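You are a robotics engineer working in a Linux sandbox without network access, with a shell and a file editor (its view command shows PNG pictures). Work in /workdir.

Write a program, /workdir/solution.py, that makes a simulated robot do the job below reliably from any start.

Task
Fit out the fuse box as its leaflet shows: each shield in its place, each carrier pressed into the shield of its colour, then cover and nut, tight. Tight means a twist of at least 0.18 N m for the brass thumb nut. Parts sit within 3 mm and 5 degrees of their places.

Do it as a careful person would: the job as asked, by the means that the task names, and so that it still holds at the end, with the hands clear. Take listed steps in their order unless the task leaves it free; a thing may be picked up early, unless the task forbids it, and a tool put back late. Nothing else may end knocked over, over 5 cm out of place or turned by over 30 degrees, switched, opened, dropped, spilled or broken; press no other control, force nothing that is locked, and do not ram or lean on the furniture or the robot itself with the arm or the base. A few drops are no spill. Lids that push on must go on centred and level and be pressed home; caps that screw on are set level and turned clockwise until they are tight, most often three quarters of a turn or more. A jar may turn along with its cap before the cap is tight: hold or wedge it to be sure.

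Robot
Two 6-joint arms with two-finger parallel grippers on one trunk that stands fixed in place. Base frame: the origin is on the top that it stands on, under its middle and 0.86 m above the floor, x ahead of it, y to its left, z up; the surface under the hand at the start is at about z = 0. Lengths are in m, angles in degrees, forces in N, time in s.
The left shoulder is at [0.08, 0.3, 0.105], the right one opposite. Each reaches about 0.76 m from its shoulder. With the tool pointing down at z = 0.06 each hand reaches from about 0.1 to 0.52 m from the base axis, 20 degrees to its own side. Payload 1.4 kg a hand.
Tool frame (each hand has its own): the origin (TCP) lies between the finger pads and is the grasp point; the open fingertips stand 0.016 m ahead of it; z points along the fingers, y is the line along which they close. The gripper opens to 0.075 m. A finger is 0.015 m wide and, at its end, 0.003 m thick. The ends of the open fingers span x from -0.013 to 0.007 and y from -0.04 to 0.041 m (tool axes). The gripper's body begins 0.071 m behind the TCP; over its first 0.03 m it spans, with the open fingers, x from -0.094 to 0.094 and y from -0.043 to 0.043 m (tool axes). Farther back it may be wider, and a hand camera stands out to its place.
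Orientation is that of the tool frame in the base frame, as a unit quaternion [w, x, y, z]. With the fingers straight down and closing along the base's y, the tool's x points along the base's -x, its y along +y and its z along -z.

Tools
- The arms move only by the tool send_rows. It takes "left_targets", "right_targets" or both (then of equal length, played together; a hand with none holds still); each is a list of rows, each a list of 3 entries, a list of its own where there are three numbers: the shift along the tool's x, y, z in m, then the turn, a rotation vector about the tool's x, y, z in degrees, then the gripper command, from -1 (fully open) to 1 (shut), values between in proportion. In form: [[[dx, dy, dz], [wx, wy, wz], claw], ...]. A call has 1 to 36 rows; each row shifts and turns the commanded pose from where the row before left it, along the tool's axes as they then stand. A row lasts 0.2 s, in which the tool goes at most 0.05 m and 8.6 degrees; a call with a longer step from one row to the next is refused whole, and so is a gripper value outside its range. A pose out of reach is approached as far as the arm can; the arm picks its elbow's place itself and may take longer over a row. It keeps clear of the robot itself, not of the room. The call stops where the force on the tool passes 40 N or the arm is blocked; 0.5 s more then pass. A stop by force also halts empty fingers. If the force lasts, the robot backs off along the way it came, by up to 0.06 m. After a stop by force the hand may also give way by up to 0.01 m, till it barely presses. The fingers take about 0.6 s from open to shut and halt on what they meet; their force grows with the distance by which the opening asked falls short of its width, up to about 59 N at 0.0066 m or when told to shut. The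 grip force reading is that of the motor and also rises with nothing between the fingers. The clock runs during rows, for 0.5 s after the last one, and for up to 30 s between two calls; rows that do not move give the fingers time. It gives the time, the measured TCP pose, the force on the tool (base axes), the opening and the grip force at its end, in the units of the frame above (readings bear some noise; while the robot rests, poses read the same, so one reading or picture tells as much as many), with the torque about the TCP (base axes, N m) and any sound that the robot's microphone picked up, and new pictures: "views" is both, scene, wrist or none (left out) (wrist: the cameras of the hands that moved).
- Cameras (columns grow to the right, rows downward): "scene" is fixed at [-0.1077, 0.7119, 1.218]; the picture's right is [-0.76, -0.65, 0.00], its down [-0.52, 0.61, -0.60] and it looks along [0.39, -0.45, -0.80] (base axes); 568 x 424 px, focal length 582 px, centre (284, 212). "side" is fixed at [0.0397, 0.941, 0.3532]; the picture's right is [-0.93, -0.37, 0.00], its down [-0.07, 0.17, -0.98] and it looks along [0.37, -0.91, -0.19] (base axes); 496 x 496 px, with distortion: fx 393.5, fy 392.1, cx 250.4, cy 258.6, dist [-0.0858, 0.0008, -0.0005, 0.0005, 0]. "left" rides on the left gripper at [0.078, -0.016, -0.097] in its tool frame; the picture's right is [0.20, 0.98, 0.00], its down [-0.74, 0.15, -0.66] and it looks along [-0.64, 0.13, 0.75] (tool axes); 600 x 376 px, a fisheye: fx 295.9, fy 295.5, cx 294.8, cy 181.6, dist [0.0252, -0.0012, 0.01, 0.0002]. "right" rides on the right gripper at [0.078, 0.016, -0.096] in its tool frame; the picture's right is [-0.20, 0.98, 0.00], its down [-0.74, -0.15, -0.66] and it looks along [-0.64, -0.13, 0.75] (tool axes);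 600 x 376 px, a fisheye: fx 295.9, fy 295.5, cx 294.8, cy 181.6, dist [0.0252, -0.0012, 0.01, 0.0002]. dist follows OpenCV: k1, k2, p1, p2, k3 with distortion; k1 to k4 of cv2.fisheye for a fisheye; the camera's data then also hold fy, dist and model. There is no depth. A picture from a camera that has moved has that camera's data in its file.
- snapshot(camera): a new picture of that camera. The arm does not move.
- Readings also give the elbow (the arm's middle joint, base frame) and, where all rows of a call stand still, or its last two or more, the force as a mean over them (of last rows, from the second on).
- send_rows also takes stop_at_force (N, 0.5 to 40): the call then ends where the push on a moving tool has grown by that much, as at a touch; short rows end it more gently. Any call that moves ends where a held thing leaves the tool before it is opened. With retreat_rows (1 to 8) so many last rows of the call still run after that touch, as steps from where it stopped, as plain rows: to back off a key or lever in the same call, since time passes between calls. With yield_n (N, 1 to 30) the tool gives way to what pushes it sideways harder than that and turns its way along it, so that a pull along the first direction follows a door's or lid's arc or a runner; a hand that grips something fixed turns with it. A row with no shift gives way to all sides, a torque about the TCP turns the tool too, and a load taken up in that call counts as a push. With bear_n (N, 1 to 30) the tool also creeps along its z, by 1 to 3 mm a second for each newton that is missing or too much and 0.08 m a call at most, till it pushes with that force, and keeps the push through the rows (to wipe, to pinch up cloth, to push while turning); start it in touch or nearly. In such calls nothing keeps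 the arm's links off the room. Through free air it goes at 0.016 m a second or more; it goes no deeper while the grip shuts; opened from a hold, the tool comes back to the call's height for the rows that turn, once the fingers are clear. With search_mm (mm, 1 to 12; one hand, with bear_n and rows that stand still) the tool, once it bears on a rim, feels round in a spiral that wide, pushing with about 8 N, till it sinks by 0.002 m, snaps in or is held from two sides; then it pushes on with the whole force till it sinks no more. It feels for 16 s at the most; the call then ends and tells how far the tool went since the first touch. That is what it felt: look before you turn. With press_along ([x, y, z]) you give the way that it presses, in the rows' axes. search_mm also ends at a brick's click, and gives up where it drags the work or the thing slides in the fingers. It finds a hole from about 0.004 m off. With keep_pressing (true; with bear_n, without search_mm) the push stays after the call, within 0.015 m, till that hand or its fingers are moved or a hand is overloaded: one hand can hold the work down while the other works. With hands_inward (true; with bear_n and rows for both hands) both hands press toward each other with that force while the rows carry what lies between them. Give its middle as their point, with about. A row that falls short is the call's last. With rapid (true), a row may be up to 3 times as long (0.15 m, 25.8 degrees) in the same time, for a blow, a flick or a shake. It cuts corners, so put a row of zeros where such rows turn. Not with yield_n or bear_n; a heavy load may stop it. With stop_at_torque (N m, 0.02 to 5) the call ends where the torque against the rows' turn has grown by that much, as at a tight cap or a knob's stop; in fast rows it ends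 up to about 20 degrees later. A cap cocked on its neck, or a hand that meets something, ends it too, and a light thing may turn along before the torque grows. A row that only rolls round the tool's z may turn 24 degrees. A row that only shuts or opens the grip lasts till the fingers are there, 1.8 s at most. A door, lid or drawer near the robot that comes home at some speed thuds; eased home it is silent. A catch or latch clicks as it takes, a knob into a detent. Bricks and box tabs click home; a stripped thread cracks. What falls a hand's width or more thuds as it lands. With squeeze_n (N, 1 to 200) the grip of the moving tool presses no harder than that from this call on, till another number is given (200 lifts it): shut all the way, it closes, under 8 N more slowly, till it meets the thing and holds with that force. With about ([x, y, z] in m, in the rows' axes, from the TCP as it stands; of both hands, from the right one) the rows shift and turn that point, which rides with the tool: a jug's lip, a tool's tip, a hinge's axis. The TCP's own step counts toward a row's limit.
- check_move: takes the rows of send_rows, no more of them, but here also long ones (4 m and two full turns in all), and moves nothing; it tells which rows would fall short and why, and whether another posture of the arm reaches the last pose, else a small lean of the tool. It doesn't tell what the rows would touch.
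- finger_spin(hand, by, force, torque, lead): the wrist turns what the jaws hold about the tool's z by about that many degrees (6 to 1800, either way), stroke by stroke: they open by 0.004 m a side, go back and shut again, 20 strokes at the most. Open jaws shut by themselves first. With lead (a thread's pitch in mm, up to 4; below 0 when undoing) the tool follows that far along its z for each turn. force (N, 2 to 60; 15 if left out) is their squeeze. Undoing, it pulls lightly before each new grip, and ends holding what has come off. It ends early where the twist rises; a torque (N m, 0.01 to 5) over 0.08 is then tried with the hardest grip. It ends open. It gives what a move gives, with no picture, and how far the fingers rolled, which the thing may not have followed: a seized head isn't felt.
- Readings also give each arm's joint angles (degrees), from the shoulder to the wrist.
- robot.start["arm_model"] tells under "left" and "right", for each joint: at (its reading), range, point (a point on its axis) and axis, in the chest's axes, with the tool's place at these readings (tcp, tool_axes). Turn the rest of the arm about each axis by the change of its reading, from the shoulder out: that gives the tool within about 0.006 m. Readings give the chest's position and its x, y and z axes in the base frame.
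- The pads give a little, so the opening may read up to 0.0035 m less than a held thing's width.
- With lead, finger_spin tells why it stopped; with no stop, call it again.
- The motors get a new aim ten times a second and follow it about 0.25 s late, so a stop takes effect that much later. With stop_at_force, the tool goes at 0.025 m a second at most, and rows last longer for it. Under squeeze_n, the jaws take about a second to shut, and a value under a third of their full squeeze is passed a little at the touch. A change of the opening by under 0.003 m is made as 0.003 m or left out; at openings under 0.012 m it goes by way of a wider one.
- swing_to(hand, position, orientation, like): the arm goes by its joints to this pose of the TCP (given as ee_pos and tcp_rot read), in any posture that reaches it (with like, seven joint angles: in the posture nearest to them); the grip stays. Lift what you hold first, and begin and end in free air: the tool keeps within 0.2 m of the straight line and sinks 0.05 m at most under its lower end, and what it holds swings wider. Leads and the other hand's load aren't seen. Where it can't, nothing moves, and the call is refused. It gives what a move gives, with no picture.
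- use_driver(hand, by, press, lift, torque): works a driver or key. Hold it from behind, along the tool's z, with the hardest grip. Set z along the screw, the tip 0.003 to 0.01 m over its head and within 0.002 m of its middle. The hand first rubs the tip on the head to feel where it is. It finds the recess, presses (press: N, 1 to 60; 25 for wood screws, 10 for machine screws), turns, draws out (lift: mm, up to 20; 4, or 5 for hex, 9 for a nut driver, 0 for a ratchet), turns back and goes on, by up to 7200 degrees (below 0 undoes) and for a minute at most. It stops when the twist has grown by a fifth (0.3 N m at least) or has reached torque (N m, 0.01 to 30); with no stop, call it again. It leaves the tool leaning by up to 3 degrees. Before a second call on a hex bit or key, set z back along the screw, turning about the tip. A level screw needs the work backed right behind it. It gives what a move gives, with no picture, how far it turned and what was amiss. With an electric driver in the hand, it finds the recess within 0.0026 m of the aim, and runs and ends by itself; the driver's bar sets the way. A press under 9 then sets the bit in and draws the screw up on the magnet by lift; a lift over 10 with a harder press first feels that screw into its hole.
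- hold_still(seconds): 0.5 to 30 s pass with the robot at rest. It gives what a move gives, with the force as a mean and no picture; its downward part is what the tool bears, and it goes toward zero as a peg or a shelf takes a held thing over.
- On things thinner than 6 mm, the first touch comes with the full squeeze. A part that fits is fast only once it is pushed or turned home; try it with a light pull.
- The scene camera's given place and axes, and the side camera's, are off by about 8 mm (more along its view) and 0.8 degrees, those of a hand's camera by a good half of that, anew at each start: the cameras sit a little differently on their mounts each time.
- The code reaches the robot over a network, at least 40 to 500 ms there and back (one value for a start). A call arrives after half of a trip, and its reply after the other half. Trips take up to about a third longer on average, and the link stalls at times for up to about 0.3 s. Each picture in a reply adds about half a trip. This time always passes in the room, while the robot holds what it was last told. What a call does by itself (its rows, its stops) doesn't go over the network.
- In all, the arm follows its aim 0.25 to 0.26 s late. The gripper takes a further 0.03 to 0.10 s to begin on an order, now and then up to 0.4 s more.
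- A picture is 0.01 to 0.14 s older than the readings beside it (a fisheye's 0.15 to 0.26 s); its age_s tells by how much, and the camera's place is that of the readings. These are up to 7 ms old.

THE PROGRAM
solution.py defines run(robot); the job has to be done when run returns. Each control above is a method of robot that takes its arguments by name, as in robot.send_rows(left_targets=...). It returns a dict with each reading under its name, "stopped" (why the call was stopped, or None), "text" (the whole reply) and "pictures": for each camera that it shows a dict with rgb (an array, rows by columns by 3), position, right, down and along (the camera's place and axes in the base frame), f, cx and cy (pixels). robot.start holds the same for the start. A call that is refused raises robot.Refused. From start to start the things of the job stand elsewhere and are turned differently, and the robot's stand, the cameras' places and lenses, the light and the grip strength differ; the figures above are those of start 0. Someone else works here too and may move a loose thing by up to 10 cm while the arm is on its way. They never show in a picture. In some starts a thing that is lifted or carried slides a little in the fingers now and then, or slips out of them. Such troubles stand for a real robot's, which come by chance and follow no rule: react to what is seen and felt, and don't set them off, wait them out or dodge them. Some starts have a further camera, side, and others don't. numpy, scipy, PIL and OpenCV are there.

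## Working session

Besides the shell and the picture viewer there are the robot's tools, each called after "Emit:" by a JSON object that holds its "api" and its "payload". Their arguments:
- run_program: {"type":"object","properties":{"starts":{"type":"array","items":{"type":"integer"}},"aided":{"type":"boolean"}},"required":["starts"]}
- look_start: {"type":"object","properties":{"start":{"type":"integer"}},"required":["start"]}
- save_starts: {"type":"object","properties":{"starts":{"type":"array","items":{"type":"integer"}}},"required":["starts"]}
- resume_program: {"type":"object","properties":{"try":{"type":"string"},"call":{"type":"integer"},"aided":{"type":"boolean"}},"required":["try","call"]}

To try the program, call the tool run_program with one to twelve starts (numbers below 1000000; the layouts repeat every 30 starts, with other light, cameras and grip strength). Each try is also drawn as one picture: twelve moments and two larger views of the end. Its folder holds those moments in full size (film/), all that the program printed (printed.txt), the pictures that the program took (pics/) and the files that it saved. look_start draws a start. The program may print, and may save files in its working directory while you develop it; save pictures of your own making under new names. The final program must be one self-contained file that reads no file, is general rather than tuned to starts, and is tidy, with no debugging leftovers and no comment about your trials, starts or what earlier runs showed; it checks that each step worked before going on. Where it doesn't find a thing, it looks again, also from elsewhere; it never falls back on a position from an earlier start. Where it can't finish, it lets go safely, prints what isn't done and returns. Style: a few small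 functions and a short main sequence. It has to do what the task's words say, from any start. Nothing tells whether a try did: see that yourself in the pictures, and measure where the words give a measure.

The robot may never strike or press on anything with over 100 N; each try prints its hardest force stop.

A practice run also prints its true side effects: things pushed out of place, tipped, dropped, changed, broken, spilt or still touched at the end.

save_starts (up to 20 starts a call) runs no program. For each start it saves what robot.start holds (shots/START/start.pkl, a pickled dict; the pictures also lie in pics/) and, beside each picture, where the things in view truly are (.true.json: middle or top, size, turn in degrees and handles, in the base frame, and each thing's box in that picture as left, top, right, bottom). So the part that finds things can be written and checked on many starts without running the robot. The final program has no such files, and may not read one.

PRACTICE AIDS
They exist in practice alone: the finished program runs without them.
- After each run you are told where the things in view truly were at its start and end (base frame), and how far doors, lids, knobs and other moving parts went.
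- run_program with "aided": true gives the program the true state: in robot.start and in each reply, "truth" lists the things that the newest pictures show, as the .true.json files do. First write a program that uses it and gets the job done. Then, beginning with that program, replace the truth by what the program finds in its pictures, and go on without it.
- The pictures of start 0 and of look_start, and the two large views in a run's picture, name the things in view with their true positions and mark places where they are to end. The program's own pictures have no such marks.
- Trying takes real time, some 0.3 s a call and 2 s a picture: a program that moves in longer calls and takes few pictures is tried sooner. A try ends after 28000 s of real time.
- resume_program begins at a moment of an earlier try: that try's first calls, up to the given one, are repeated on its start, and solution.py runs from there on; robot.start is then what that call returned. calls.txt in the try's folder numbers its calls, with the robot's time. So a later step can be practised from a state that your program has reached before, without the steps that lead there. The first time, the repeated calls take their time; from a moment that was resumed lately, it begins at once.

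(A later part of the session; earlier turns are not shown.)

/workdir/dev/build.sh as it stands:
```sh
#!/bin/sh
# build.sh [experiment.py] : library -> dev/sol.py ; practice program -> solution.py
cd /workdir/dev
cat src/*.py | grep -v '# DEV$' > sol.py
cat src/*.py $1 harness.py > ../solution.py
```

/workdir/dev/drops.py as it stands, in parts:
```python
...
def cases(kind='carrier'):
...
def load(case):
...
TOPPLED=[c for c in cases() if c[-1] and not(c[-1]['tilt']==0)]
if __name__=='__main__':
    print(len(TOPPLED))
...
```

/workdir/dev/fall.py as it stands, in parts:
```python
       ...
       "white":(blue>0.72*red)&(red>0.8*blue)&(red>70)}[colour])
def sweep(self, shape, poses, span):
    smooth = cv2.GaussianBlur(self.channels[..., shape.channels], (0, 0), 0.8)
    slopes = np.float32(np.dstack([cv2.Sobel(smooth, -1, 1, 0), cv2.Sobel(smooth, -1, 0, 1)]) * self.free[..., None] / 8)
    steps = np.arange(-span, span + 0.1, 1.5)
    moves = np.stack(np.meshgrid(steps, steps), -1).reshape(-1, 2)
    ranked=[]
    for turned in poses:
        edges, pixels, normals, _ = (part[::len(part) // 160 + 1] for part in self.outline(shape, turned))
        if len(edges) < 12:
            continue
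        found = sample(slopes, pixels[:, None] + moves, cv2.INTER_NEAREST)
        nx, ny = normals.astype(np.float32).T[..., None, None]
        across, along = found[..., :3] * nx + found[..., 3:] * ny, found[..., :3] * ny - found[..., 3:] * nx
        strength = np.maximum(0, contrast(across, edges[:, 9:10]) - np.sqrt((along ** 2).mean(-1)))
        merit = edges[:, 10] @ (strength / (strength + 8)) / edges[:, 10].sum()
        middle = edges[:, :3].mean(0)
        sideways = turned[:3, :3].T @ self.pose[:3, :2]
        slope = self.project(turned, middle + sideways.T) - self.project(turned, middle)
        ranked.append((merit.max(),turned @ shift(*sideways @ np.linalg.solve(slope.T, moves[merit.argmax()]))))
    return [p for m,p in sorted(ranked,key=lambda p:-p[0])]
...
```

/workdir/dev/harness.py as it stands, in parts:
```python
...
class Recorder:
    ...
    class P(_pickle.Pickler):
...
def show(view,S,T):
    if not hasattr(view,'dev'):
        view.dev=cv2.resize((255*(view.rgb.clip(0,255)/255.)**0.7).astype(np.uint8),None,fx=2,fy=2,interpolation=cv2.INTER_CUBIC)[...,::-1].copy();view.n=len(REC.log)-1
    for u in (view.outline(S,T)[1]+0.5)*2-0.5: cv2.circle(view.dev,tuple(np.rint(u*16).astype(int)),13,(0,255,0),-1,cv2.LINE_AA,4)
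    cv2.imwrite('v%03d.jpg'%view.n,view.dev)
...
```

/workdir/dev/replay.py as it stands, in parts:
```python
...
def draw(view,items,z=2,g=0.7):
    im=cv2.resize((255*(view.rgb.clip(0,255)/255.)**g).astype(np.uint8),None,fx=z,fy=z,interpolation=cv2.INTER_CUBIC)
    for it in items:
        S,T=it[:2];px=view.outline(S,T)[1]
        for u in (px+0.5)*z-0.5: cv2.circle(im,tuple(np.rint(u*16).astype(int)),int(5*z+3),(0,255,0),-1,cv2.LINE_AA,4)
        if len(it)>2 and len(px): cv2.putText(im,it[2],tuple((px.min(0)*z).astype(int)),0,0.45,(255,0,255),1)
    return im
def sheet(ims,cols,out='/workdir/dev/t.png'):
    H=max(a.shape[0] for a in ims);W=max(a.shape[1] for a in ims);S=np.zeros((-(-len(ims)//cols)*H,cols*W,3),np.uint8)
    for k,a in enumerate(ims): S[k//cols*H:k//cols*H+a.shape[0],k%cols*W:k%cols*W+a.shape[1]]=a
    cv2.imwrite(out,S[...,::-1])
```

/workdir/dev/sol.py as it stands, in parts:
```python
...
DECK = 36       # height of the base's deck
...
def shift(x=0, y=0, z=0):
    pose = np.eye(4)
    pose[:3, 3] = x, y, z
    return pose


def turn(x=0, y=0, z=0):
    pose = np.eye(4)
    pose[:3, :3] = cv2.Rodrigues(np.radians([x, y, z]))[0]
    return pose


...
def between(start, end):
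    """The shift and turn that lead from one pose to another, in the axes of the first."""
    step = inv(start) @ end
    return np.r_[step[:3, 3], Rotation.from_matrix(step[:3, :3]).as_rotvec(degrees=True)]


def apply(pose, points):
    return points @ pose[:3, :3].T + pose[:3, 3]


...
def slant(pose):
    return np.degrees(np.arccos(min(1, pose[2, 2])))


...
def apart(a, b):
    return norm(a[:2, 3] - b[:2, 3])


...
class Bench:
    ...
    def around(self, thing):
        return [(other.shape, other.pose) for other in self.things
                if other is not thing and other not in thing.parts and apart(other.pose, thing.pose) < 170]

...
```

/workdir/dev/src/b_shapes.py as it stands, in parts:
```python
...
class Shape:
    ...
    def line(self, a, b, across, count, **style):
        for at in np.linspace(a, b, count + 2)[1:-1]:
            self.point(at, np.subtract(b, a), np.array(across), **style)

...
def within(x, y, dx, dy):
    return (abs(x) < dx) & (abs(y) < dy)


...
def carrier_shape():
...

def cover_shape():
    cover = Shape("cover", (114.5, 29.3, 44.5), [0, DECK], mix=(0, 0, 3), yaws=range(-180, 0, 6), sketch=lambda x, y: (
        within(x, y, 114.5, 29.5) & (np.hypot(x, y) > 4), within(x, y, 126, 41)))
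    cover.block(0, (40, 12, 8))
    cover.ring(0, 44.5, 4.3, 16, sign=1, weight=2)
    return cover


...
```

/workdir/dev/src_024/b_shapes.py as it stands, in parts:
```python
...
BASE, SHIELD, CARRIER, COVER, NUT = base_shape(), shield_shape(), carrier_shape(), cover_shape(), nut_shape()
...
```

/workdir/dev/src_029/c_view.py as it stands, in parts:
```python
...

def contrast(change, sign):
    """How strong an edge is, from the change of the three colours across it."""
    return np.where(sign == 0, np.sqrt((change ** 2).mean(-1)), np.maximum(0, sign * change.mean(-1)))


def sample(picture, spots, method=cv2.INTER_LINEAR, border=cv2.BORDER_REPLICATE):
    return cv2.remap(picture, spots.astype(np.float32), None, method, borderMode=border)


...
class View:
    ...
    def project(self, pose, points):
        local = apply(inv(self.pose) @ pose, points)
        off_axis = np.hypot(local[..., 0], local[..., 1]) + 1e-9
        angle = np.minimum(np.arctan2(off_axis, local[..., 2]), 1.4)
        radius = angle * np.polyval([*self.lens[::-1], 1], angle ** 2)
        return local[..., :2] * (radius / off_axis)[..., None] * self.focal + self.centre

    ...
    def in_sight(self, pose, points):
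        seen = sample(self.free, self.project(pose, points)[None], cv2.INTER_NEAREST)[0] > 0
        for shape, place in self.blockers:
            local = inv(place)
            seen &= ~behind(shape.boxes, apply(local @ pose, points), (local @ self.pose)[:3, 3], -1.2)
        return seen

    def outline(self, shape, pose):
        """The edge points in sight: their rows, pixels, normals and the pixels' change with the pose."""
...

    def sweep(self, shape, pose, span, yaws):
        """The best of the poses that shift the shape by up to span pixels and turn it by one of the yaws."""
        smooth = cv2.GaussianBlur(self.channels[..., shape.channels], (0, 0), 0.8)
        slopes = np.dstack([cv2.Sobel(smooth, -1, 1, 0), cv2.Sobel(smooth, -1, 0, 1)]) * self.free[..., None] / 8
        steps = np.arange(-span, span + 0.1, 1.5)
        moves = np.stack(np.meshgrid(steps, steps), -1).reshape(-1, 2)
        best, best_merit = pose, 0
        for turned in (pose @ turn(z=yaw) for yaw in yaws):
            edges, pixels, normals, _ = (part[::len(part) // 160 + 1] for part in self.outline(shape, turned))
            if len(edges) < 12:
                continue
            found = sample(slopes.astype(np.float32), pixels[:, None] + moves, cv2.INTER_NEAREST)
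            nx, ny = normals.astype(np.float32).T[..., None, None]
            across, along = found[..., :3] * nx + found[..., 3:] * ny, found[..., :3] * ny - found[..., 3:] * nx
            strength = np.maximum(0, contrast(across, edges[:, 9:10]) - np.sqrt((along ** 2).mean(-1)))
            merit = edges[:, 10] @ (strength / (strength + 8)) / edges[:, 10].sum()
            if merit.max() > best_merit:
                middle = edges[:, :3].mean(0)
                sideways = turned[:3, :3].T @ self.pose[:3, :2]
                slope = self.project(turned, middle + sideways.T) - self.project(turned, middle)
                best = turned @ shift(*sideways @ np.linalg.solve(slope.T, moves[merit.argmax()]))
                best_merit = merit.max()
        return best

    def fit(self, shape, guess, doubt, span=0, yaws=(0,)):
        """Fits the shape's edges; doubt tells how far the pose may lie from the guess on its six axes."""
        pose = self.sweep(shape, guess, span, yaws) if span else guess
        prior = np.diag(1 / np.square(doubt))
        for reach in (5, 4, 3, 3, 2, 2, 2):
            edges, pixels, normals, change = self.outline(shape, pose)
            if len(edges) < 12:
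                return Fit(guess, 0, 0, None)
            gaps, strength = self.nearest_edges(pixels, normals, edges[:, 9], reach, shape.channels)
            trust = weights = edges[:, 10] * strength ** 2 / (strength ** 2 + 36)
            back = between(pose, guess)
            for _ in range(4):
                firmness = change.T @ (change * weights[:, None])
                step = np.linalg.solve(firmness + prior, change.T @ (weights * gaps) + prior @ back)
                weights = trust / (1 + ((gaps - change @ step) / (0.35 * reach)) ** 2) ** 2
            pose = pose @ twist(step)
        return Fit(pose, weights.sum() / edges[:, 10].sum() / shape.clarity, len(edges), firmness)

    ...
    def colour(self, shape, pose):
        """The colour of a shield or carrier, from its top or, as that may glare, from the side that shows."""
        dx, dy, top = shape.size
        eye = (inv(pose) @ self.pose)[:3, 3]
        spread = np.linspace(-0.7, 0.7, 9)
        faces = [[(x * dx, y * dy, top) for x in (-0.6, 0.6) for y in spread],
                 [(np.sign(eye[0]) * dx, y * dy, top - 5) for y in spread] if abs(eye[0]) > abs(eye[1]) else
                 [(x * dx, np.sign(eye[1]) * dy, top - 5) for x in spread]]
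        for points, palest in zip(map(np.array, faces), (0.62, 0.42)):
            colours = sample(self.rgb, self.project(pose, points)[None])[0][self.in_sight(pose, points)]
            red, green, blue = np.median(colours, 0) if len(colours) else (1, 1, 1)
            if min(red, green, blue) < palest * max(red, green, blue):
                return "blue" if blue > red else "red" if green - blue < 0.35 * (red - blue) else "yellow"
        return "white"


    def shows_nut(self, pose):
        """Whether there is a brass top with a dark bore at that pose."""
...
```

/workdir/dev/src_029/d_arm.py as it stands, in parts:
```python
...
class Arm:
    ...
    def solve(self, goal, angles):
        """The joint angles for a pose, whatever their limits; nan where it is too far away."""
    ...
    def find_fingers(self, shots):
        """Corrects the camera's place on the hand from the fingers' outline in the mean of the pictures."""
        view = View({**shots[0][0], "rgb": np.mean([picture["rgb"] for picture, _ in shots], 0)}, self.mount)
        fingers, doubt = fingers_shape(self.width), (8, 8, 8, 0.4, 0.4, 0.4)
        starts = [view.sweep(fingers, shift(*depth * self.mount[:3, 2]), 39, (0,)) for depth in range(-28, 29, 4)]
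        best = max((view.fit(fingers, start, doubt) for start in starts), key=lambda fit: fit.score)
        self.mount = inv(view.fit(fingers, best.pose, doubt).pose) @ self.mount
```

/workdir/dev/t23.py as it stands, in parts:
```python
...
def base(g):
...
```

```bash
cd /workdir/dev; git status >/dev/null 2>&1; mv src/g_job.py src/h_job.py; python3 - <<'E'
def sub(f,a,b):
    s=open(f).read();assert s.count(a)==1,(f,a,s.count(a));open(f,'w').write(s.replace(a,b))
f='src/c_view.py'
sub(f,'''    def sweep(self, shape, pose, span, yaws):
        """The best of the poses that shift the shape by up to span pixels and turn it by one of the yaws."""
''','''    def sweep(self, shape, poses, span):
        """The poses, each shifted by up to span pixels to where it fits best, and the best of them first."""
''')
sub(f,'''        best, best_merit = pose, 0
        for turned in (pose @ turn(z=yaw) for yaw in yaws):
            edges, pixels, normals, _ = (part[::len(part) // 160 + 1] for part in self.outline(shape, turned))
            if len(edges) < 12:
                continue
            found = sample(slopes.astype(np.float32), pixels[:, None] + moves, cv2.INTER_NEAREST)
''','''        ranked = [(0, poses[0])]
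        for pose in poses:
            edges, pixels, normals, _ = (part[::len(part) // 160 + 1] for part in self.outline(shape, pose))
            if len(edges) < 12:
                continue
            found = sample(slopes, pixels[:, None] + moves, cv2.INTER_NEAREST)
''')
sub(f,'''            if merit.max() > best_merit:
                middle = edges[:, :3].mean(0)
                sideways = turned[:3, :3].T @ self.pose[:3, :2]
                slope = self.project(turned, middle + sideways.T) - self.project(turned, middle)
                best = turned @ shift(*sideways @ np.linalg.solve(slope.T, moves[merit.argmax()]))
                best_merit = merit.max()
        return best
''','''            middle, sideways = edges[:, :3].mean(0), pose[:3, :3].T @ self.pose[:3, :2]
            slope = self.project(pose, middle + sideways.T) - self.project(pose, middle)
            ranked.append((merit.max(), pose @ shift(*sideways @ np.linalg.solve(slope.T, moves[merit.argmax()]))))
        return best_first(ranked)
''')
sub(f,'''        slopes = np.dstack([cv2.Sobel(smooth, -1, 1, 0), cv2.Sobel(smooth, -1, 0, 1)]) * self.free[..., None] / 8
''','''        slopes = np.float32(np.dstack([cv2.Sobel(smooth, -1, 1, 0), cv2.Sobel(smooth, -1, 0, 1)]) * self.free[..., None] / 8)
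''')
sub(f,'''self.sweep(shape, guess, span, yaws) if span''','''self.sweep(shape, [guess @ turn(z=yaw) for yaw in yaws], span)[0] if span''')
sub(f,'''def contrast(''','''def best_first(pairs):
    """The items of pairs of a merit and an item."""
    return [item for _, item in sorted(pairs, key=lambda pair: -pair[0])]


def contrast(''')
sub(f,'''        return "white"


''','''        return "white"

''')
sub('src/d_arm.py','view.sweep(fingers, shift(*depth * self.mount[:3, 2]), 39, (0,)) for','view.sweep(fingers, [shift(*depth * self.mount[:3, 2])], 39)[0] for')
f='src/b_shapes.py'
sub(f,'''def cover_shape''','''def bare_carrier_shape():
    """A carrier whose blades show."""
    carrier = carrier_shape()
    for y, i, j in product((-12, 12), (-1, 1), (-1, 1)):
        carrier.line((1.2 * i, y + 4.5 * j, 2), (1.2 * i, y + 4.5 * j, 20), (i, j, 0), 4, radius=0.01)
    return carrier


def cover_shape''')
E
cat > src/g_fallen.py <<'E'
# ---------------------------------------------------------------- a carrier that has fallen over

BARE = bare_carrier_shape()
MIDDLE = shift(z=34)        # of a carrier's body
BODY = np.array(list(product((-8, 0, 8), (-18, -9, 0, 9, 18), (25, 34, 43))))
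TUMBLES = [turn(z=yaw) @ turn(x=roll) @ turn(y=pitch) @ inv(MIDDLE)
           for roll, yaws, pitches in ((0, 180, 16), (45, 360, 4), (90, 90, 4))
           for yaw in range(0, yaws, 15) for pitch in np.arange(pitches) * 360 / pitches]


def tinted(view, colour):
    """Where the view has that colour."""
    red, green, blue = np.moveaxis(view.rgb, 2, 0)
    return np.float32(view.free) * {
        "red": (red > 1.9 * green) & (red > 50), "yellow": (green > 2.2 * blue) & (green > 0.68 * red) & (red > 60),
        "blue": (blue > 1.25 * green) & (blue > 25), "white": (blue > 0.72 * red) & (red > 0.8 * blue) & (red > 70)}[colour]


def patches(view, tint, base):
    """The places of the patches of the tint, at the height of a carrier that lies there."""
    x, y = np.meshgrid(*(view.pose[:2, 3] + 160 * view.pose[:2, 2])[:, None] + np.arange(-200, 200, 2))
    along, across, _ = np.moveaxis(apply(inv(base.pose), np.dstack([x, y, 0 * x])), 2, 0)
    places = np.dstack([x, y, 23 + DECK * within(along, across + 14, 130, 60)])
    share = sample(tint, view.project(np.eye(4), places))
    excess = cv2.GaussianBlur(share, (0, 0), 4.5) - cv2.GaussianBlur(share, (0, 0), 14)
    return places[(excess == cv2.dilate(excess, np.ones((9, 9)))) & (excess > 0.2) & within(x - 290, y - 20, 210, 330)]


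def rate(views, tints, pose, doubt, spans):
    """Fits a carrier to each view in turn, and tells how well its edges and colour agree with them, and its pose."""
    for span in spans:
        ratings = []
        for view, tint in zip(views, tints):
            fit = view.fit(BARE, pose, [doubt] * 6, span)
            seen = view.in_sight(fit.pose, BODY)
            share = sample(tint, view.project(fit.pose, BODY)[None])[0][seen].sum() / max(seen.sum(), 25)
            ratings.append(fit.score * share * min(1, fit.count / 55))
            pose = fit.pose if fit.score > 0.3 else pose
    return np.mean(ratings), pose


def guesses(view, tint, place):
    """The likeliest poses of a carrier that lies at that place in any way, and their ratings."""
    poses = view.sweep(BARE, [shift(*place) @ tumble for tumble in TUMBLES], 15)[:24]
    return sorted((rate([view], [tint], pose, 8, (0, 0)) for pose in poses), key=lambda pair: -pair[0])

E
./build.sh; cat > fall3.py <<'E'
from drops import *
import time
def ctr(p): return (p@shift(z=23.5))[:3,3]
ALL=[c for c in cases() if c[-1]]
if __name__=='__main__':
  out={}
  for c in ALL[int(sys.argv[1])::2]:
    b,thing,search,near=load(c);T=1000*np.array(c[-1]['centre']);t=time.time()
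    thing.pose=shift(*T)
    for v in near: v.blockers=[(s,p) for s,p in b.around(thing) if s is not CARRIER or norm(ctr(p)-T)>20]
    tints=[tinted(v,thing.colour) for v in near];H=[]
    for k,(v,m) in enumerate(zip(near,tints)):
        for s in patches(v,m,b.base):
            if norm(s[:2]-T[:2])<45:
                H+=[rate(near[k+1:]+near[:k+1],tints[k+1:]+tints[:k+1],p,3,(21,6,0)) for _,p in guesses(v,m,s)[:10]]
    H.sort(key=lambda h:-h[0])
    if not H: print(c[0][-3:],c[1],'none');continue
    p0=H[0][1]
    other=[h for h in H if norm(ctr(h[1])-ctr(p0))>6 or h[1][:3,2]@p0[:3,2]<0.95][:2]
    print(c[0][-3:],c[1],c[2][:3],c[-1]['tilt'],'%.0fs'%(time.time()-t),' | '.join('%.2f d%2.0f t%3.0f'%(s,norm(ctr(p)-T),slant(p)) for s,p in H[:1]+other),'BAD'*int(abs(slant(p0)-c[-1]['tilt'])>6 or norm(ctr(p0)-T)>16),flush=True)
    out[c[0],c[1]]=H
  pickle.dump(out,open('fall3_%s.pkl'%sys.argv[1],'wb'))
E
export OMP_NUM_THREADS=1 OPENBLAS_NUM_THREADS=1; (python3 fall3.py 0 > f0.log & python3 fall3.py 1 > f1.log; wait); sort f0.log f1.log
```

```text
204 1 whi 0 8s 0.68 d 9 t  1 | 0.55 d20 t177 | 0.55 d20 t177 
204 2 red 0 10s 0.47 d10 t  1 | 0.39 d22 t179 | 0.39 d18 t179 
204 3 red 90 14s 0.49 d12 t 92 | 0.41 d19 t176 | 0.40 d27 t 91 
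204 4 blu 0 9s 0.59 d 9 t  1 | 0.44 d21 t178 | 0.44 d21 t178 
204 5 whi 74 7s 0.43 d 9 t 77 | 0.35 d17 t163 | 0.35 d17 t163 
205 1 whi 0 8s 0.76 d 8 t  1 | 0.63 d22 t179 | 0.36 d19 t 91 
205 2 red 0 9s 0.47 d11 t  1 | 0.40 d22 t178 | 0.40 d20 t178 
205 3 red 90 8s 0.53 d14 t 90 | 0.42 d16 t179 | 0.38 d14 t175 
205 4 blu 180 6s 0.33 d14 t180 | 0.31 d29 t 90 | 0.30 d28 t 90 
206 1 whi 0 6s 0.33 d11 t 56 | 0.22 d30 t 89 | 0.15 d15 t 45 BAD
206 2 red 0 9s 0.42 d12 t  1 | 0.40 d22 t179 | 0.39 d20 t178 
206 3 red 7 8s 0.57 d 5 t  7 | 0.43 d22 t174 | 0.32 d 7 t 93 
206 4 blu 90 6s 0.51 d 7 t 89 | 0.42 d12 t165 | 0.40 d11 t168 
207 1 yel 36 8s 0.54 d 3 t 37 | 0.31 d25 t136 | 0.30 d18 t 51 
207 2 red 0 9s 0.47 d 7 t  2 | 0.41 d17 t179 | 0.41 d17 t179 
207 3 red 137 7s 0.38 d 3 t137 | 0.32 d23 t 44 | 0.31 d24 t 44 
207 4 blu 95 7s 0.52 d 6 t 96 | 0.41 d22 t 85 | 0.40 d 9 t125 
207 5 whi 0 7s 0.70 d 8 t  1 | 0.59 d21 t177 | 0.58 d20 t177 
208 1 whi 90 7s 0.59 d 8 t 90 | 0.52 d26 t 90 | 0.52 d24 t 89 
208 2 yel 36 9s 0.60 d 7 t 37 | 0.47 d18 t146 | 0.46 d18 t146 
208 3 red 0 9s 0.46 d 5 t  1 | 0.38 d20 t179 | 0.37 d18 t176 
208 4 red 90 14s 0.45 d 7 t 89 | 0.43 d16 t 92 | 0.42 d16 t 92 
208 5 blu 180 9s 0.60 d 4 t179 | 0.52 d20 t  2 | 0.52 d20 t  2 
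208 6 whi 90 6s 0.50 d15 t 56 | 0.48 d20 t 57 | 0.42 d 6 t 90 BAD
209 1 yel 0 8s 0.63 d 6 t  2 | 0.47 d21 t178 | 0.47 d24 t179 
209 2 red 0 9s 0.46 d10 t  1 | 0.40 d19 t179 | 0.40 d20 t179 
209 3 red 131 5s 0.42 d 8 t131 | 0.33 d16 t134 | 0.31 d15 t137 
209 4 blu 0 10s 0.63 d 7 t  1 | 0.51 d21 t179 | 0.51 d21 t179 
209 5 whi 0 7s 0.69 d 7 t  1 | 0.56 d20 t179 | 0.56 d20 t179 
210 1 whi 90 15s 0.62 d 1 t 91 | 0.50 d21 t 91 | 0.50 d 3 t 71 
210 2 yel 0 8s 0.46 d 2 t  1 | 0.39 d20 t180 | 0.38 d19 t178 
210 3 red 90 8s 0.61 d 1 t 91 | 0.51 d22 t 90 | 0.51 d22 t 90 
210 4 red 95 7s 0.39 d 2 t 96 | 0.33 d 7 t 52 | 0.31 d15 t163 
210 5 blu 100 7s 0.54 d 1 t103 | 0.45 d21 t 77 | 0.44 d21 t 78 
210 6 whi 180 8s 0.59 d 2 t178 | 0.47 d22 t  1 | 0.47 d22 t  1 
211 1 whi 0 7s 0.72 d15 t  1 | 0.60 d24 t178 | 0.59 d24 t178 
211 2 yel 95 8s 0.52 d13 t 95 | 0.44 d24 t 84 | 0.42 d24 t 84 
211 3 red 0 9s 0.47 d14 t  2 | 0.41 d22 t178 | 0.41 d24 t179 
211 4 red 90 7s 0.60 d12 t 91 | 0.48 d21 t 89 | 0.48 d21 t 89 
211 5 blu 0 8s 0.64 d 9 t  1 | 0.50 d22 t178 | 0.49 d22 t178 
211 6 whi 36 6s 0.75 d14 t 37 | 0.67 d27 t144 | 0.67 d27 t145 
212 1 whi 36 8s 0.61 d 4 t 36 | 0.52 d22 t144 | 0.52 d22 t144 
212 2 yel 0 10s 0.54 d 6 t  2 | 0.44 d19 t179 | 0.44 d20 t179 
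212 3 red 90 9s 0.55 d 7 t 91 | 0.42 d22 t 95 | 0.34 d 8 t 50 
212 4 red 88 9s 0.47 d 5 t 89 | 0.34 d16 t 91 | 0.33 d16 t 91 
212 5 blu 90 8s 0.47 d 6 t 90 | 0.42 d14 t 89 | 0.38 d25 t 91 
212 6 whi 144 7s 0.48 d 5 t148 | 0.40 d14 t120 | 0.33 d10 t109 
213 1 whi 0 7s 0.68 d11 t  1 | 0.54 d21 t179 | 0.54 d21 t179 
213 2 yel 90 7s 0.42 d16 t 89 | 0.40 d 9 t 91 | 0.40 d 7 t 92 BAD
213 3 red 0 7s 0.10 d40 t 89 | 0.10 d24 t 84 | 0.07 d31 t 91 BAD
213 5 blu 43 11s 0.55 d11 t 43 | 0.51 d28 t135 | 0.50 d27 t137 
213 6 whi 1 10s 0.62 d17 t  1 | 0.38 d32 t 94 | 0.31 d35 t 88 BAD
```

```bash
cd /workdir/dev; cat > t54.py <<'E'
from fall3 import *
R={**pickle.load(open('fall3_0.pkl','rb')),**pickle.load(open('fall3_1.pkl','rb'))}
ims=[]
for a in sys.argv[1:]:
    r,n=a.split('#');c=[c for c in ALL if c[0].endswith(r) and c[1]==int(n)][0]
    b,thing,search,near=load(c);T=1000*np.array(c[-1]['centre']);H=R[c[0],c[1]]
    p0=H[0][1];other=[h for h in H if norm(ctr(h[1])-ctr(p0))>6 or h[1][:3,2]@p0[:3,2]<0.95][:1]
    for s,p in H[:1]+other:
      for v in near:
        f=v.fit(BARE,p,[3]*6,6)
        im=draw(v,[(BARE,f.pose)],z=3);u=(v.project(np.eye(4),T)*3).astype(int)
        im=cv2.copyMakeBorder(im,150,150,150,150,0);u=np.clip(u,0,(1799,1127));im=im[u[1]:u[1]+300,u[0]:u[0]+300].copy()
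        cv2.putText(im,'%s %.2f %.2f %d'%(a,s,f.score,f.count),(3,15),0,.5,(255,0,255),1);ims.append(im)
sheet(ims,6)
E
python3 t54.py 206#1 208#6 213#2 213#3 205#4
```

```text
(no output)
```

View /workdir/dev/t.png

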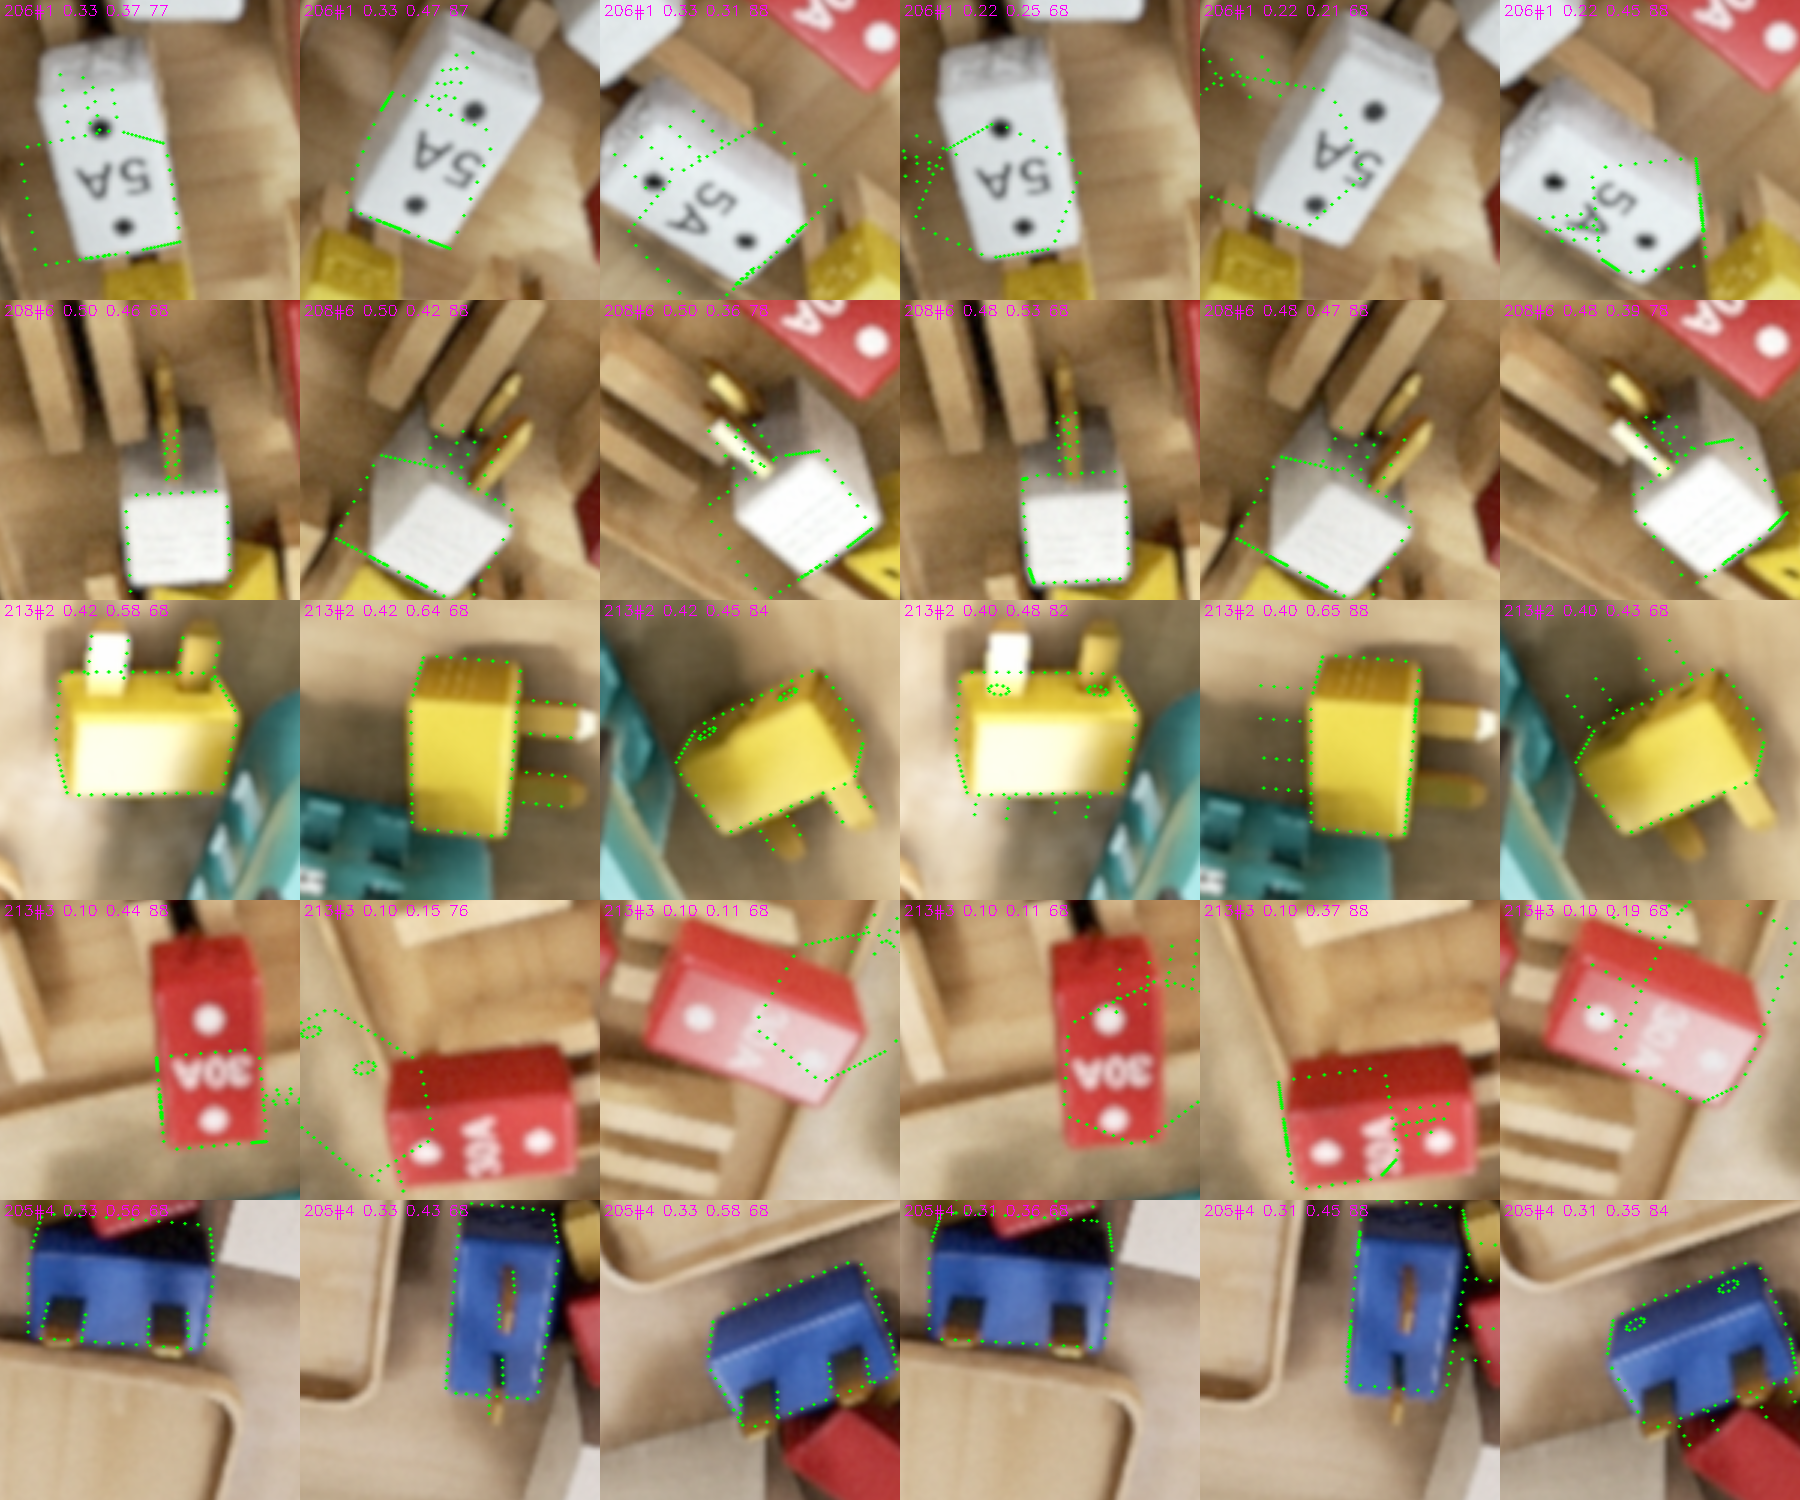

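```bash
cd /workdir/dev; python3 - <<'E'
def sub(f,a,b):
    s=open(f).read();assert s.count(a)==1,(f,a,s.count(a));open(f,'w').write(s.replace(a,b))
f='src/g_fallen.py'
sub(f,'''            ratings.append(fit.score * share * min(1, fit.count / 55))
''','''            discord = norm(between(pose @ MIDDLE, fit.pose @ MIDDLE)) / 12
            ratings.append(fit.score * share * min(1, fit.count / 55) / (1 + discord ** 2))
''')
E
./build.sh; sed -i 's/^ALL=.*/ALL=[c for c in cases() if c[-1]];ALL2=TOPPLED/; s/for c in ALL\[int/for c in ALL2[int/' fall3.py
export OMP_NUM_THREADS=1 OPENBLAS_NUM_THREADS=1; (python3 fall3.py 0 > f0.log & python3 fall3.py 1 > f1.log; wait); sort f0.log f1.log
cat > fall4.py <<'E'
from fall3 import *
def depth(b,thing,P):
    d=P[:,2]
    for o in b.things:
        if o is thing or slant(o.pose)>4: continue
        L=apply(inv(o.pose),P)[:,None]
        d=np.minimum(d,np.maximum(o.shape.boxes[:,0]-L,L-o.shape.boxes[:,1]).max(2).min(1))
    return d.min()
for c in TOPPLED[int(sys.argv[1])::2]:
    b,thing,search,near=load(c);T=1000*np.array(c[-1]['centre'])
    for v in search[:2]:
        t=time.time();v.blockers=[]
        m=tinted(v,thing.colour);G=[guesses(v,m,s)[0] for s in patches(v,m,b.base)]
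        G.sort(key=lambda g:-g[0])
        print(c[0][-3:],c[1],c[2][:3],v.call,len(G),'%.0fs'%(time.time()-t),' '.join('%s%.2f,z%.0f,c%.0f'%('*'*int(norm(ctr(p)[:2]-T[:2])<28),s,(p@MIDDLE)[2,3],depth(b,thing,apply(p,BODY))) for s,p in G[:6]),flush=True)
E
(python3 fall4.py 0 > f0.log & python3 fall4.py 1 > f1.log; wait); sort f0.log f1.log
```

```text
204 3 red 90 15s 0.47 d12 t 92 | 0.38 d27 t 91 | 0.35 d19 t176 
204 5 whi 74 7s 0.41 d10 t 75 | 0.33 d15 t174 | 0.31 d17 t163 
205 3 red 90 8s 0.51 d14 t 90 | 0.39 d16 t179 | 0.36 d19 t  1 
205 4 blu 180 6s 0.33 d14 t180 | 0.30 d29 t 90 | 0.28 d28 t 90 
206 3 red 7 9s 0.56 d 5 t  7 | 0.41 d22 t174 | 0.27 d 7 t124 
206 4 blu 90 7s 0.48 d 8 t 90 | 0.36 d12 t165 | 0.35 d16 t 15 
207 1 yel 36 8s 0.46 d 3 t 37 | 0.29 d25 t136 | 0.28 d18 t 51 
207 3 red 137 8s 0.36 d 4 t137 | 0.31 d23 t 44 | 0.31 d24 t 44 
207 4 blu 95 7s 0.50 d 6 t 96 | 0.38 d22 t 85 | 0.38 d 9 t125 
208 1 whi 90 8s 0.58 d 8 t 90 | 0.49 d26 t 90 | 0.49 d24 t 89 
208 2 yel 36 9s 0.59 d 7 t 37 | 0.46 d18 t146 | 0.45 d18 t146 
208 4 red 90 15s 0.42 d 7 t 89 | 0.41 d16 t 92 | 0.41 d16 t 92 
208 5 blu 180 9s 0.58 d 4 t179 | 0.51 d20 t  2 | 0.51 d20 t  2 
208 6 whi 90 6s 0.46 d20 t 57 | 0.41 d 6 t 90 | 0.41 d 6 t 91 BAD
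209 3 red 131 6s 0.39 d 5 t130 | 0.30 d15 t137 | 0.28 d16 t134 
210 1 whi 90 16s 0.61 d 0 t 91 | 0.46 d13 t178 | 0.46 d 3 t 71 
210 3 red 90 9s 0.60 d 1 t 91 | 0.50 d22 t 90 | 0.50 d22 t 90 
210 4 red 95 6s 0.38 d 2 t 96 | 0.34 d20 t 91 | 0.30 d15 t163 
210 5 blu 100 7s 0.53 d 1 t103 | 0.43 d16 t159 | 0.42 d21 t 77 
210 6 whi 180 7s 0.57 d 2 t178 | 0.46 d22 t  1 | 0.46 d22 t  1 
211 2 yel 95 8s 0.49 d12 t 96 | 0.43 d24 t 84 | 0.39 d24 t 84 
211 4 red 90 7s 0.57 d12 t 91 | 0.46 d21 t 89 | 0.46 d21 t 89 
211 6 whi 36 7s 0.73 d14 t 37 | 0.64 d27 t145 | 0.64 d26 t146 
212 1 whi 36 7s 0.61 d 4 t 36 | 0.52 d22 t144 | 0.52 d22 t144 
212 3 red 90 8s 0.54 d 7 t 91 | 0.43 d21 t 92 | 0.41 d22 t 95 
212 4 red 88 8s 0.45 d 5 t 89 | 0.33 d16 t 91 | 0.33 d16 t 91 
212 5 blu 90 7s 0.46 d 6 t 90 | 0.38 d14 t 89 | 0.38 d25 t 91 
212 6 whi 144 7s 0.46 d 5 t148 | 0.36 d14 t120 | 0.32 d10 t109 
213 2 yel 90 7s 0.40 d16 t 89 | 0.38 d 9 t 91 | 0.37 d 7 t 92 BAD
213 5 blu 43 10s 0.53 d11 t 43 | 0.48 d28 t135 | 0.46 d27 t138 
213 6 whi 1 11s 0.60 d17 t  1 | 0.33 d32 t 94 | 0.29 d35 t 88 BAD
204 3 red 351 1 1s *0.56,z60,c4
204 3 red 353 2 3s *0.64,z51,c-5 0.33,z52,c-6
204 5 whi 402 1 1s *0.39,z30,c8
204 5 whi 404 1 1s *0.57,z13,c-5
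205 3 red 334 3 4s 0.48,z60,c-6 *0.39,z13,c4 0.24,z66,c-7
205 3 red 336 2 3s 0.42,z64,c2 0.14,z37,c19
205 4 blu 384 1 1s 0.52,z61,c-5
205 4 blu 386 2 3s 0.49,z41,c-8 0.20,z9,c-1
206 3 red 317 1 1s *0.63,z75,c15
206 3 red 319 2 3s 0.48,z47,c-5 *0.42,z68,c7
206 4 blu 343 1 1s 0.11,z51,c-4
206 4 blu 346 1 1s 0.09,z58,c-5
207 1 yel 266 1 1s *0.63,z66,c3
207 1 yel 268 2 3s *0.60,z64,c2 0.42,z46,c-6
207 3 red 319 1 1s 0.27,z34,c6
207 3 red 321 2 2s *0.56,z24,c11 0.41,z13,c-7
207 4 blu 346 1 1s *0.42,z5,c-7
207 4 blu 348 1 1s *0.52,z25,c6
208 1 whi 222 8 10s 0.77,z52,c6 *0.66,z57,c1 0.56,z57,c1 0.54,z62,c-5 0.50,z23,c-22 0.50,z23,c-21
208 1 whi 224 10 11s *0.62,z59,c3 0.60,z40,c-9 0.58,z7,c-14 0.57,z17,c-11 0.52,z54,c4 0.47,z59,c-5
208 2 yel 248 1 1s *0.46,z20,c8
208 2 yel 250 0 0s 
208 4 red 299 4 5s *0.57,z61,c4 0.45,z21,c2 0.31,z74,c6 0.20,z65,c-2
208 4 red 302 2 3s *0.62,z62,c5 0.08,z56,c-5
208 5 blu 328 1 1s *0.51,z17,c7
208 5 blu 331 1 1s 0.04,z70,c4
208 6 whi 354 4 5s *0.50,z21,c2 0.33,z23,c12 0.11,z25,c6 0.10,z30,c11
208 6 whi 356 1 1s 0.54,z16,c-2
209 3 red 319 3 3s 0.52,z28,c15 *0.28,z8,c-11 0.11,z23,c11
209 3 red 321 1 1s *0.45,z42,c-0
210 1 whi 218 13 15s *0.74,z58,c1 0.68,z17,c-6 0.64,z46,c-0 0.60,z46,c-5 0.59,z48,c-2 0.51,z45,c-4
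210 1 whi 220 17 20s 0.64,z48,c0 0.63,z49,c2 0.63,z48,c0 *0.63,z58,c1 0.56,z61,c-6 0.54,z21,c-16
210 3 red 269 3 3s 0.22,z78,c5 *0.18,z13,c-7 0.06,z48,c-5
210 3 red 271 2 2s *0.49,z14,c-5 0.19,z79,c3
210 4 red 296 1 1s *0.55,z29,c11
210 4 red 298 2 2s 0.57,z18,c9 0.15,z63,c2
210 5 blu 321 1 1s *0.58,z20,c8
210 5 blu 323 1 1s *0.58,z16,c-3
210 6 whi 346 12 13s 0.63,z18,c7 0.40,z24,c10 0.39,z22,c8 0.32,z23,c14 0.29,z33,c14 0.24,z25,c0
210 6 whi 348 3 3s *0.65,z14,c3 0.56,z24,c1 0.14,z16,c4
211 2 yel 220 1 1s *0.29,z29,c8
211 2 yel 223 1 1s *0.08,z14,c3
211 4 red 321 2 2s *0.71,z16,c8 0.57,z59,c2
211 4 red 323 3 4s 0.58,z59,c-4 0.51,z60,c0 *0.37,z15,c7
211 6 whi 397 5 6s *0.61,z31,c6 0.49,z19,c0 0.23,z24,c12 0.17,z9,c-11 0.12,z32,c7
211 6 whi 399 9 10s *0.70,z31,c7 0.62,z14,c3 0.40,z33,c21 0.31,z17,c6 0.27,z28,c15 0.25,z19,c7
212 1 whi 195 2 2s 0.70,z37,c-9 *0.47,z22,c3
212 1 whi 197 2 2s 0.58,z25,c-8 *0.42,z12,c-7
212 3 red 269 1 1s *0.61,z60,c2
212 3 red 271 2 2s *0.50,z60,c1 0.48,z50,c-6
212 4 red 295 4 5s 0.47,z52,c-5 0.43,z8,c-9 *0.42,z33,c5 0.16,z50,c-4
212 4 red 298 1 1s *0.44,z29,c5
212 5 blu 322 1 1s *0.55,z26,c1
212 5 blu 324 1 1s *0.46,z25,c7
212 6 whi 347 7 8s 0.57,z29,c17 0.56,z57,c1 0.45,z43,c-2 0.44,z26,c8 0.43,z19,c-22 0.39,z11,c-8
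212 6 whi 349 2 3s *0.64,z26,c11 0.52,z10,c-4
213 2 yel 260 1 1s *0.50,z29,c9
213 2 yel 262 1 1s *0.47,z12,c3
213 5 blu 319 1 1s 0.15,z49,c-5
213 5 blu 321 1 1s *0.43,z31,c17
213 6 whi 367 11 13s *0.73,z75,c16 0.64,z18,c-11 0.60,z42,c-6 0.53,z13,c1 0.53,z49,c-5 0.50,z16,c3
213 6 whi 369 16 18s *0.83,z73,c15 0.79,z56,c8 0.76,z61,c12 0.65,z52,c6 0.63,z60,c3 0.50,z54,c-4
```

```bash
cd /workdir/dev; cat > fall5.py <<'E'
from fall3 import *
def depth(b,thing,P):
    d=P[:,2]
    for o in b.things:
        if o is thing or slant(o.pose)>4: continue
        L=apply(inv(o.pose),P)[:,None]
        d=np.minimum(d,np.maximum(o.shape.boxes[:,0]-L,L-o.shape.boxes[:,1]).max(2).min(1))
    return d.min()
C=[c for c in ALL if c[-1]['centre'][1]>0.03]
for c in C[int(sys.argv[1])::2]:
    b,thing,search,near=load(c);T=1000*np.array(c[-1]['centre'])
    for colour in ['white']+(['red'] if thing.colour!='red' else ['blue']):
        t=time.time();tints=[tinted(v,colour) for v in near];H=[]
        for k,(v,m) in enumerate(zip(near,tints)):
            for s in patches(v,m,b.base):
                if norm(s[:2]-T[:2])<110:
                    H+=[rate(near[k+1:]+near[:k+1],tints[k+1:]+tints[:k+1],p,3,(21,6,0)) for _,p in guesses(v,m,s)[:3]]
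        H.sort(key=lambda h:-h[0]);G=[]
        for s,p in H:
            if all(apart(p@MIDDLE,q@MIDDLE)>20 for _,q in G): G.append((s,p))
        print(c[0][-3:],c[1],c[2][:3],colour,'%.0fs'%(time.time()-t),' '.join('%s%.2f,%s,c%.0f'%('*'*int(norm(ctr(p)[:2]-T[:2])<20),s,np.round((inv(b.base.pose)@p@MIDDLE)[:3,3]).astype(int),depth(b,thing,apply(p,BODY))) for s,p in G[:4]),flush=True)
E
export OMP_NUM_THREADS=1 OPENBLAS_NUM_THREADS=1;(python3 fall5.py 0 > f0.log & python3 fall5.py 1 > f1.log; wait); sort f0.log f1.log
```

```text
204 3 red blue 2s 0.05,[  2 -17  32],c1
204 3 red white 20s 0.48,[-24   0  31],c9 0.40,[ 15 -51  -1],c-11 0.39,[ 39 -50   8],c-1 0.35,[ 98 -52 -14],c-8
205 3 red blue 0s 
205 3 red white 23s 0.30,[94 -1  1],c-11 0.26,[ 99 158  -2],c-22 0.24,[ 51 162   2],c-22 0.23,[109 193 -10],c-16
205 4 blu red 5s 0.41,[101 113 -27],c1
205 4 blu white 13s 0.28,[ 72 198 -11],c-16 0.26,[109 177  -7],c-22 0.26,[ 94 153  11],c-6 0.24,[114 154 -22],c-22
206 3 red blue 3s 0.17,[ 29 -11  32],c2 0.03,[ 29 -37  21],c2
206 3 red white 28s 0.40,[ 54 -50  12],c3 0.35,[ 93 -49   2],c-7 0.34,[-29  -1   8],c-5 0.33,[  9 -48   9],c-0
207 1 yel red 3s 0.17,[53 -2 15],c-6 0.05,[ 71 -30  20],c3 0.00,[ 48 -37  19],c1
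207 1 yel white 7s 0.36,[ 72 -51  -1],c-10 0.28,[ 25 -47   8],c-1 *0.06,[101  -2  27],c3
207 3 red blue 0s 
207 3 red white 6s 0.20,[ 84 -48   8],c-2 0.04,[98 14 27],c-6
208 1 whi red 5s 0.16,[66 -9 20],c-3 0.03,[85  0 13],c-5
208 1 whi white 20s *0.49,[23 -6 24],c4 0.45,[  0 -46  10],c1 0.43,[ 35 -47  12],c4 0.36,[90  1  4],c-8
208 4 red blue 2s 0.04,[43 12 19],c-5
208 4 red white 18s 0.47,[ 66 -48   8],c-3 0.38,[22 -8 24],c3 0.38,[ 44 -51  -2],c-10 0.29,[ 90 -49  -3],c-11
209 1 yel red 5s 0.23,[57  1 19],c-5 0.15,[ 69 -15  38],c8
209 1 yel white 13s 0.40,[ 66 -47   8],c-2 0.39,[ 94 -50  -4],c-10 0.28,[ 25 -46   8],c-2 0.27,[ 45 -48   8],c-2
210 1 whi red 3s 0.06,[ 67 -25  16],c-5 0.06,[69 -4 22],c1
210 1 whi white 31s *0.59,[42 -2 22],c2 0.42,[  5 -49  10],c1 0.41,[ 64 -50  11],c3 0.34,[ 84 -50  13],c4
211 5 blu red 5s 0.47,[37 -7 23],c2
211 5 blu white 12s 0.44,[ 80 -52  -2],c-11 0.31,[ 44 -52 -11],c-11 0.20,[ 14 -55  15],c1 0.08,[-12  11  19],c-4
212 3 red blue 5s 0.21,[29 -1 12],c-6 0.11,[ 39 -25  17],c-4
212 3 red white 18s 0.42,[ 46 -51  -2],c-11 0.38,[-29  -1  10],c-4 0.36,[ 70 -52   3],c-11 0.31,[ -9 -46  11],c2
212 4 red blue 1s 0.05,[ 24 -30  21],c3 0.03,[ 53 -29  20],c3
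212 4 red white 14s 0.34,[ 67 -50  -1],c-10 0.31,[106 -52  12],c-7 0.24,[89  1 14],c-6 0.21,[112 117  -6],c-19
213 6 whi red 3s 0.11,[64  1  9],c-6 0.06,[ 67 -24  20],c-2 0.00,[ 90 -35  27],c4
213 6 whi white 27s *0.49,[94  1 37],c15 0.45,[ 22 -14  22],c1 0.43,[ 85 -51  -8],c-9 0.22,[104 -45  27],c8
```

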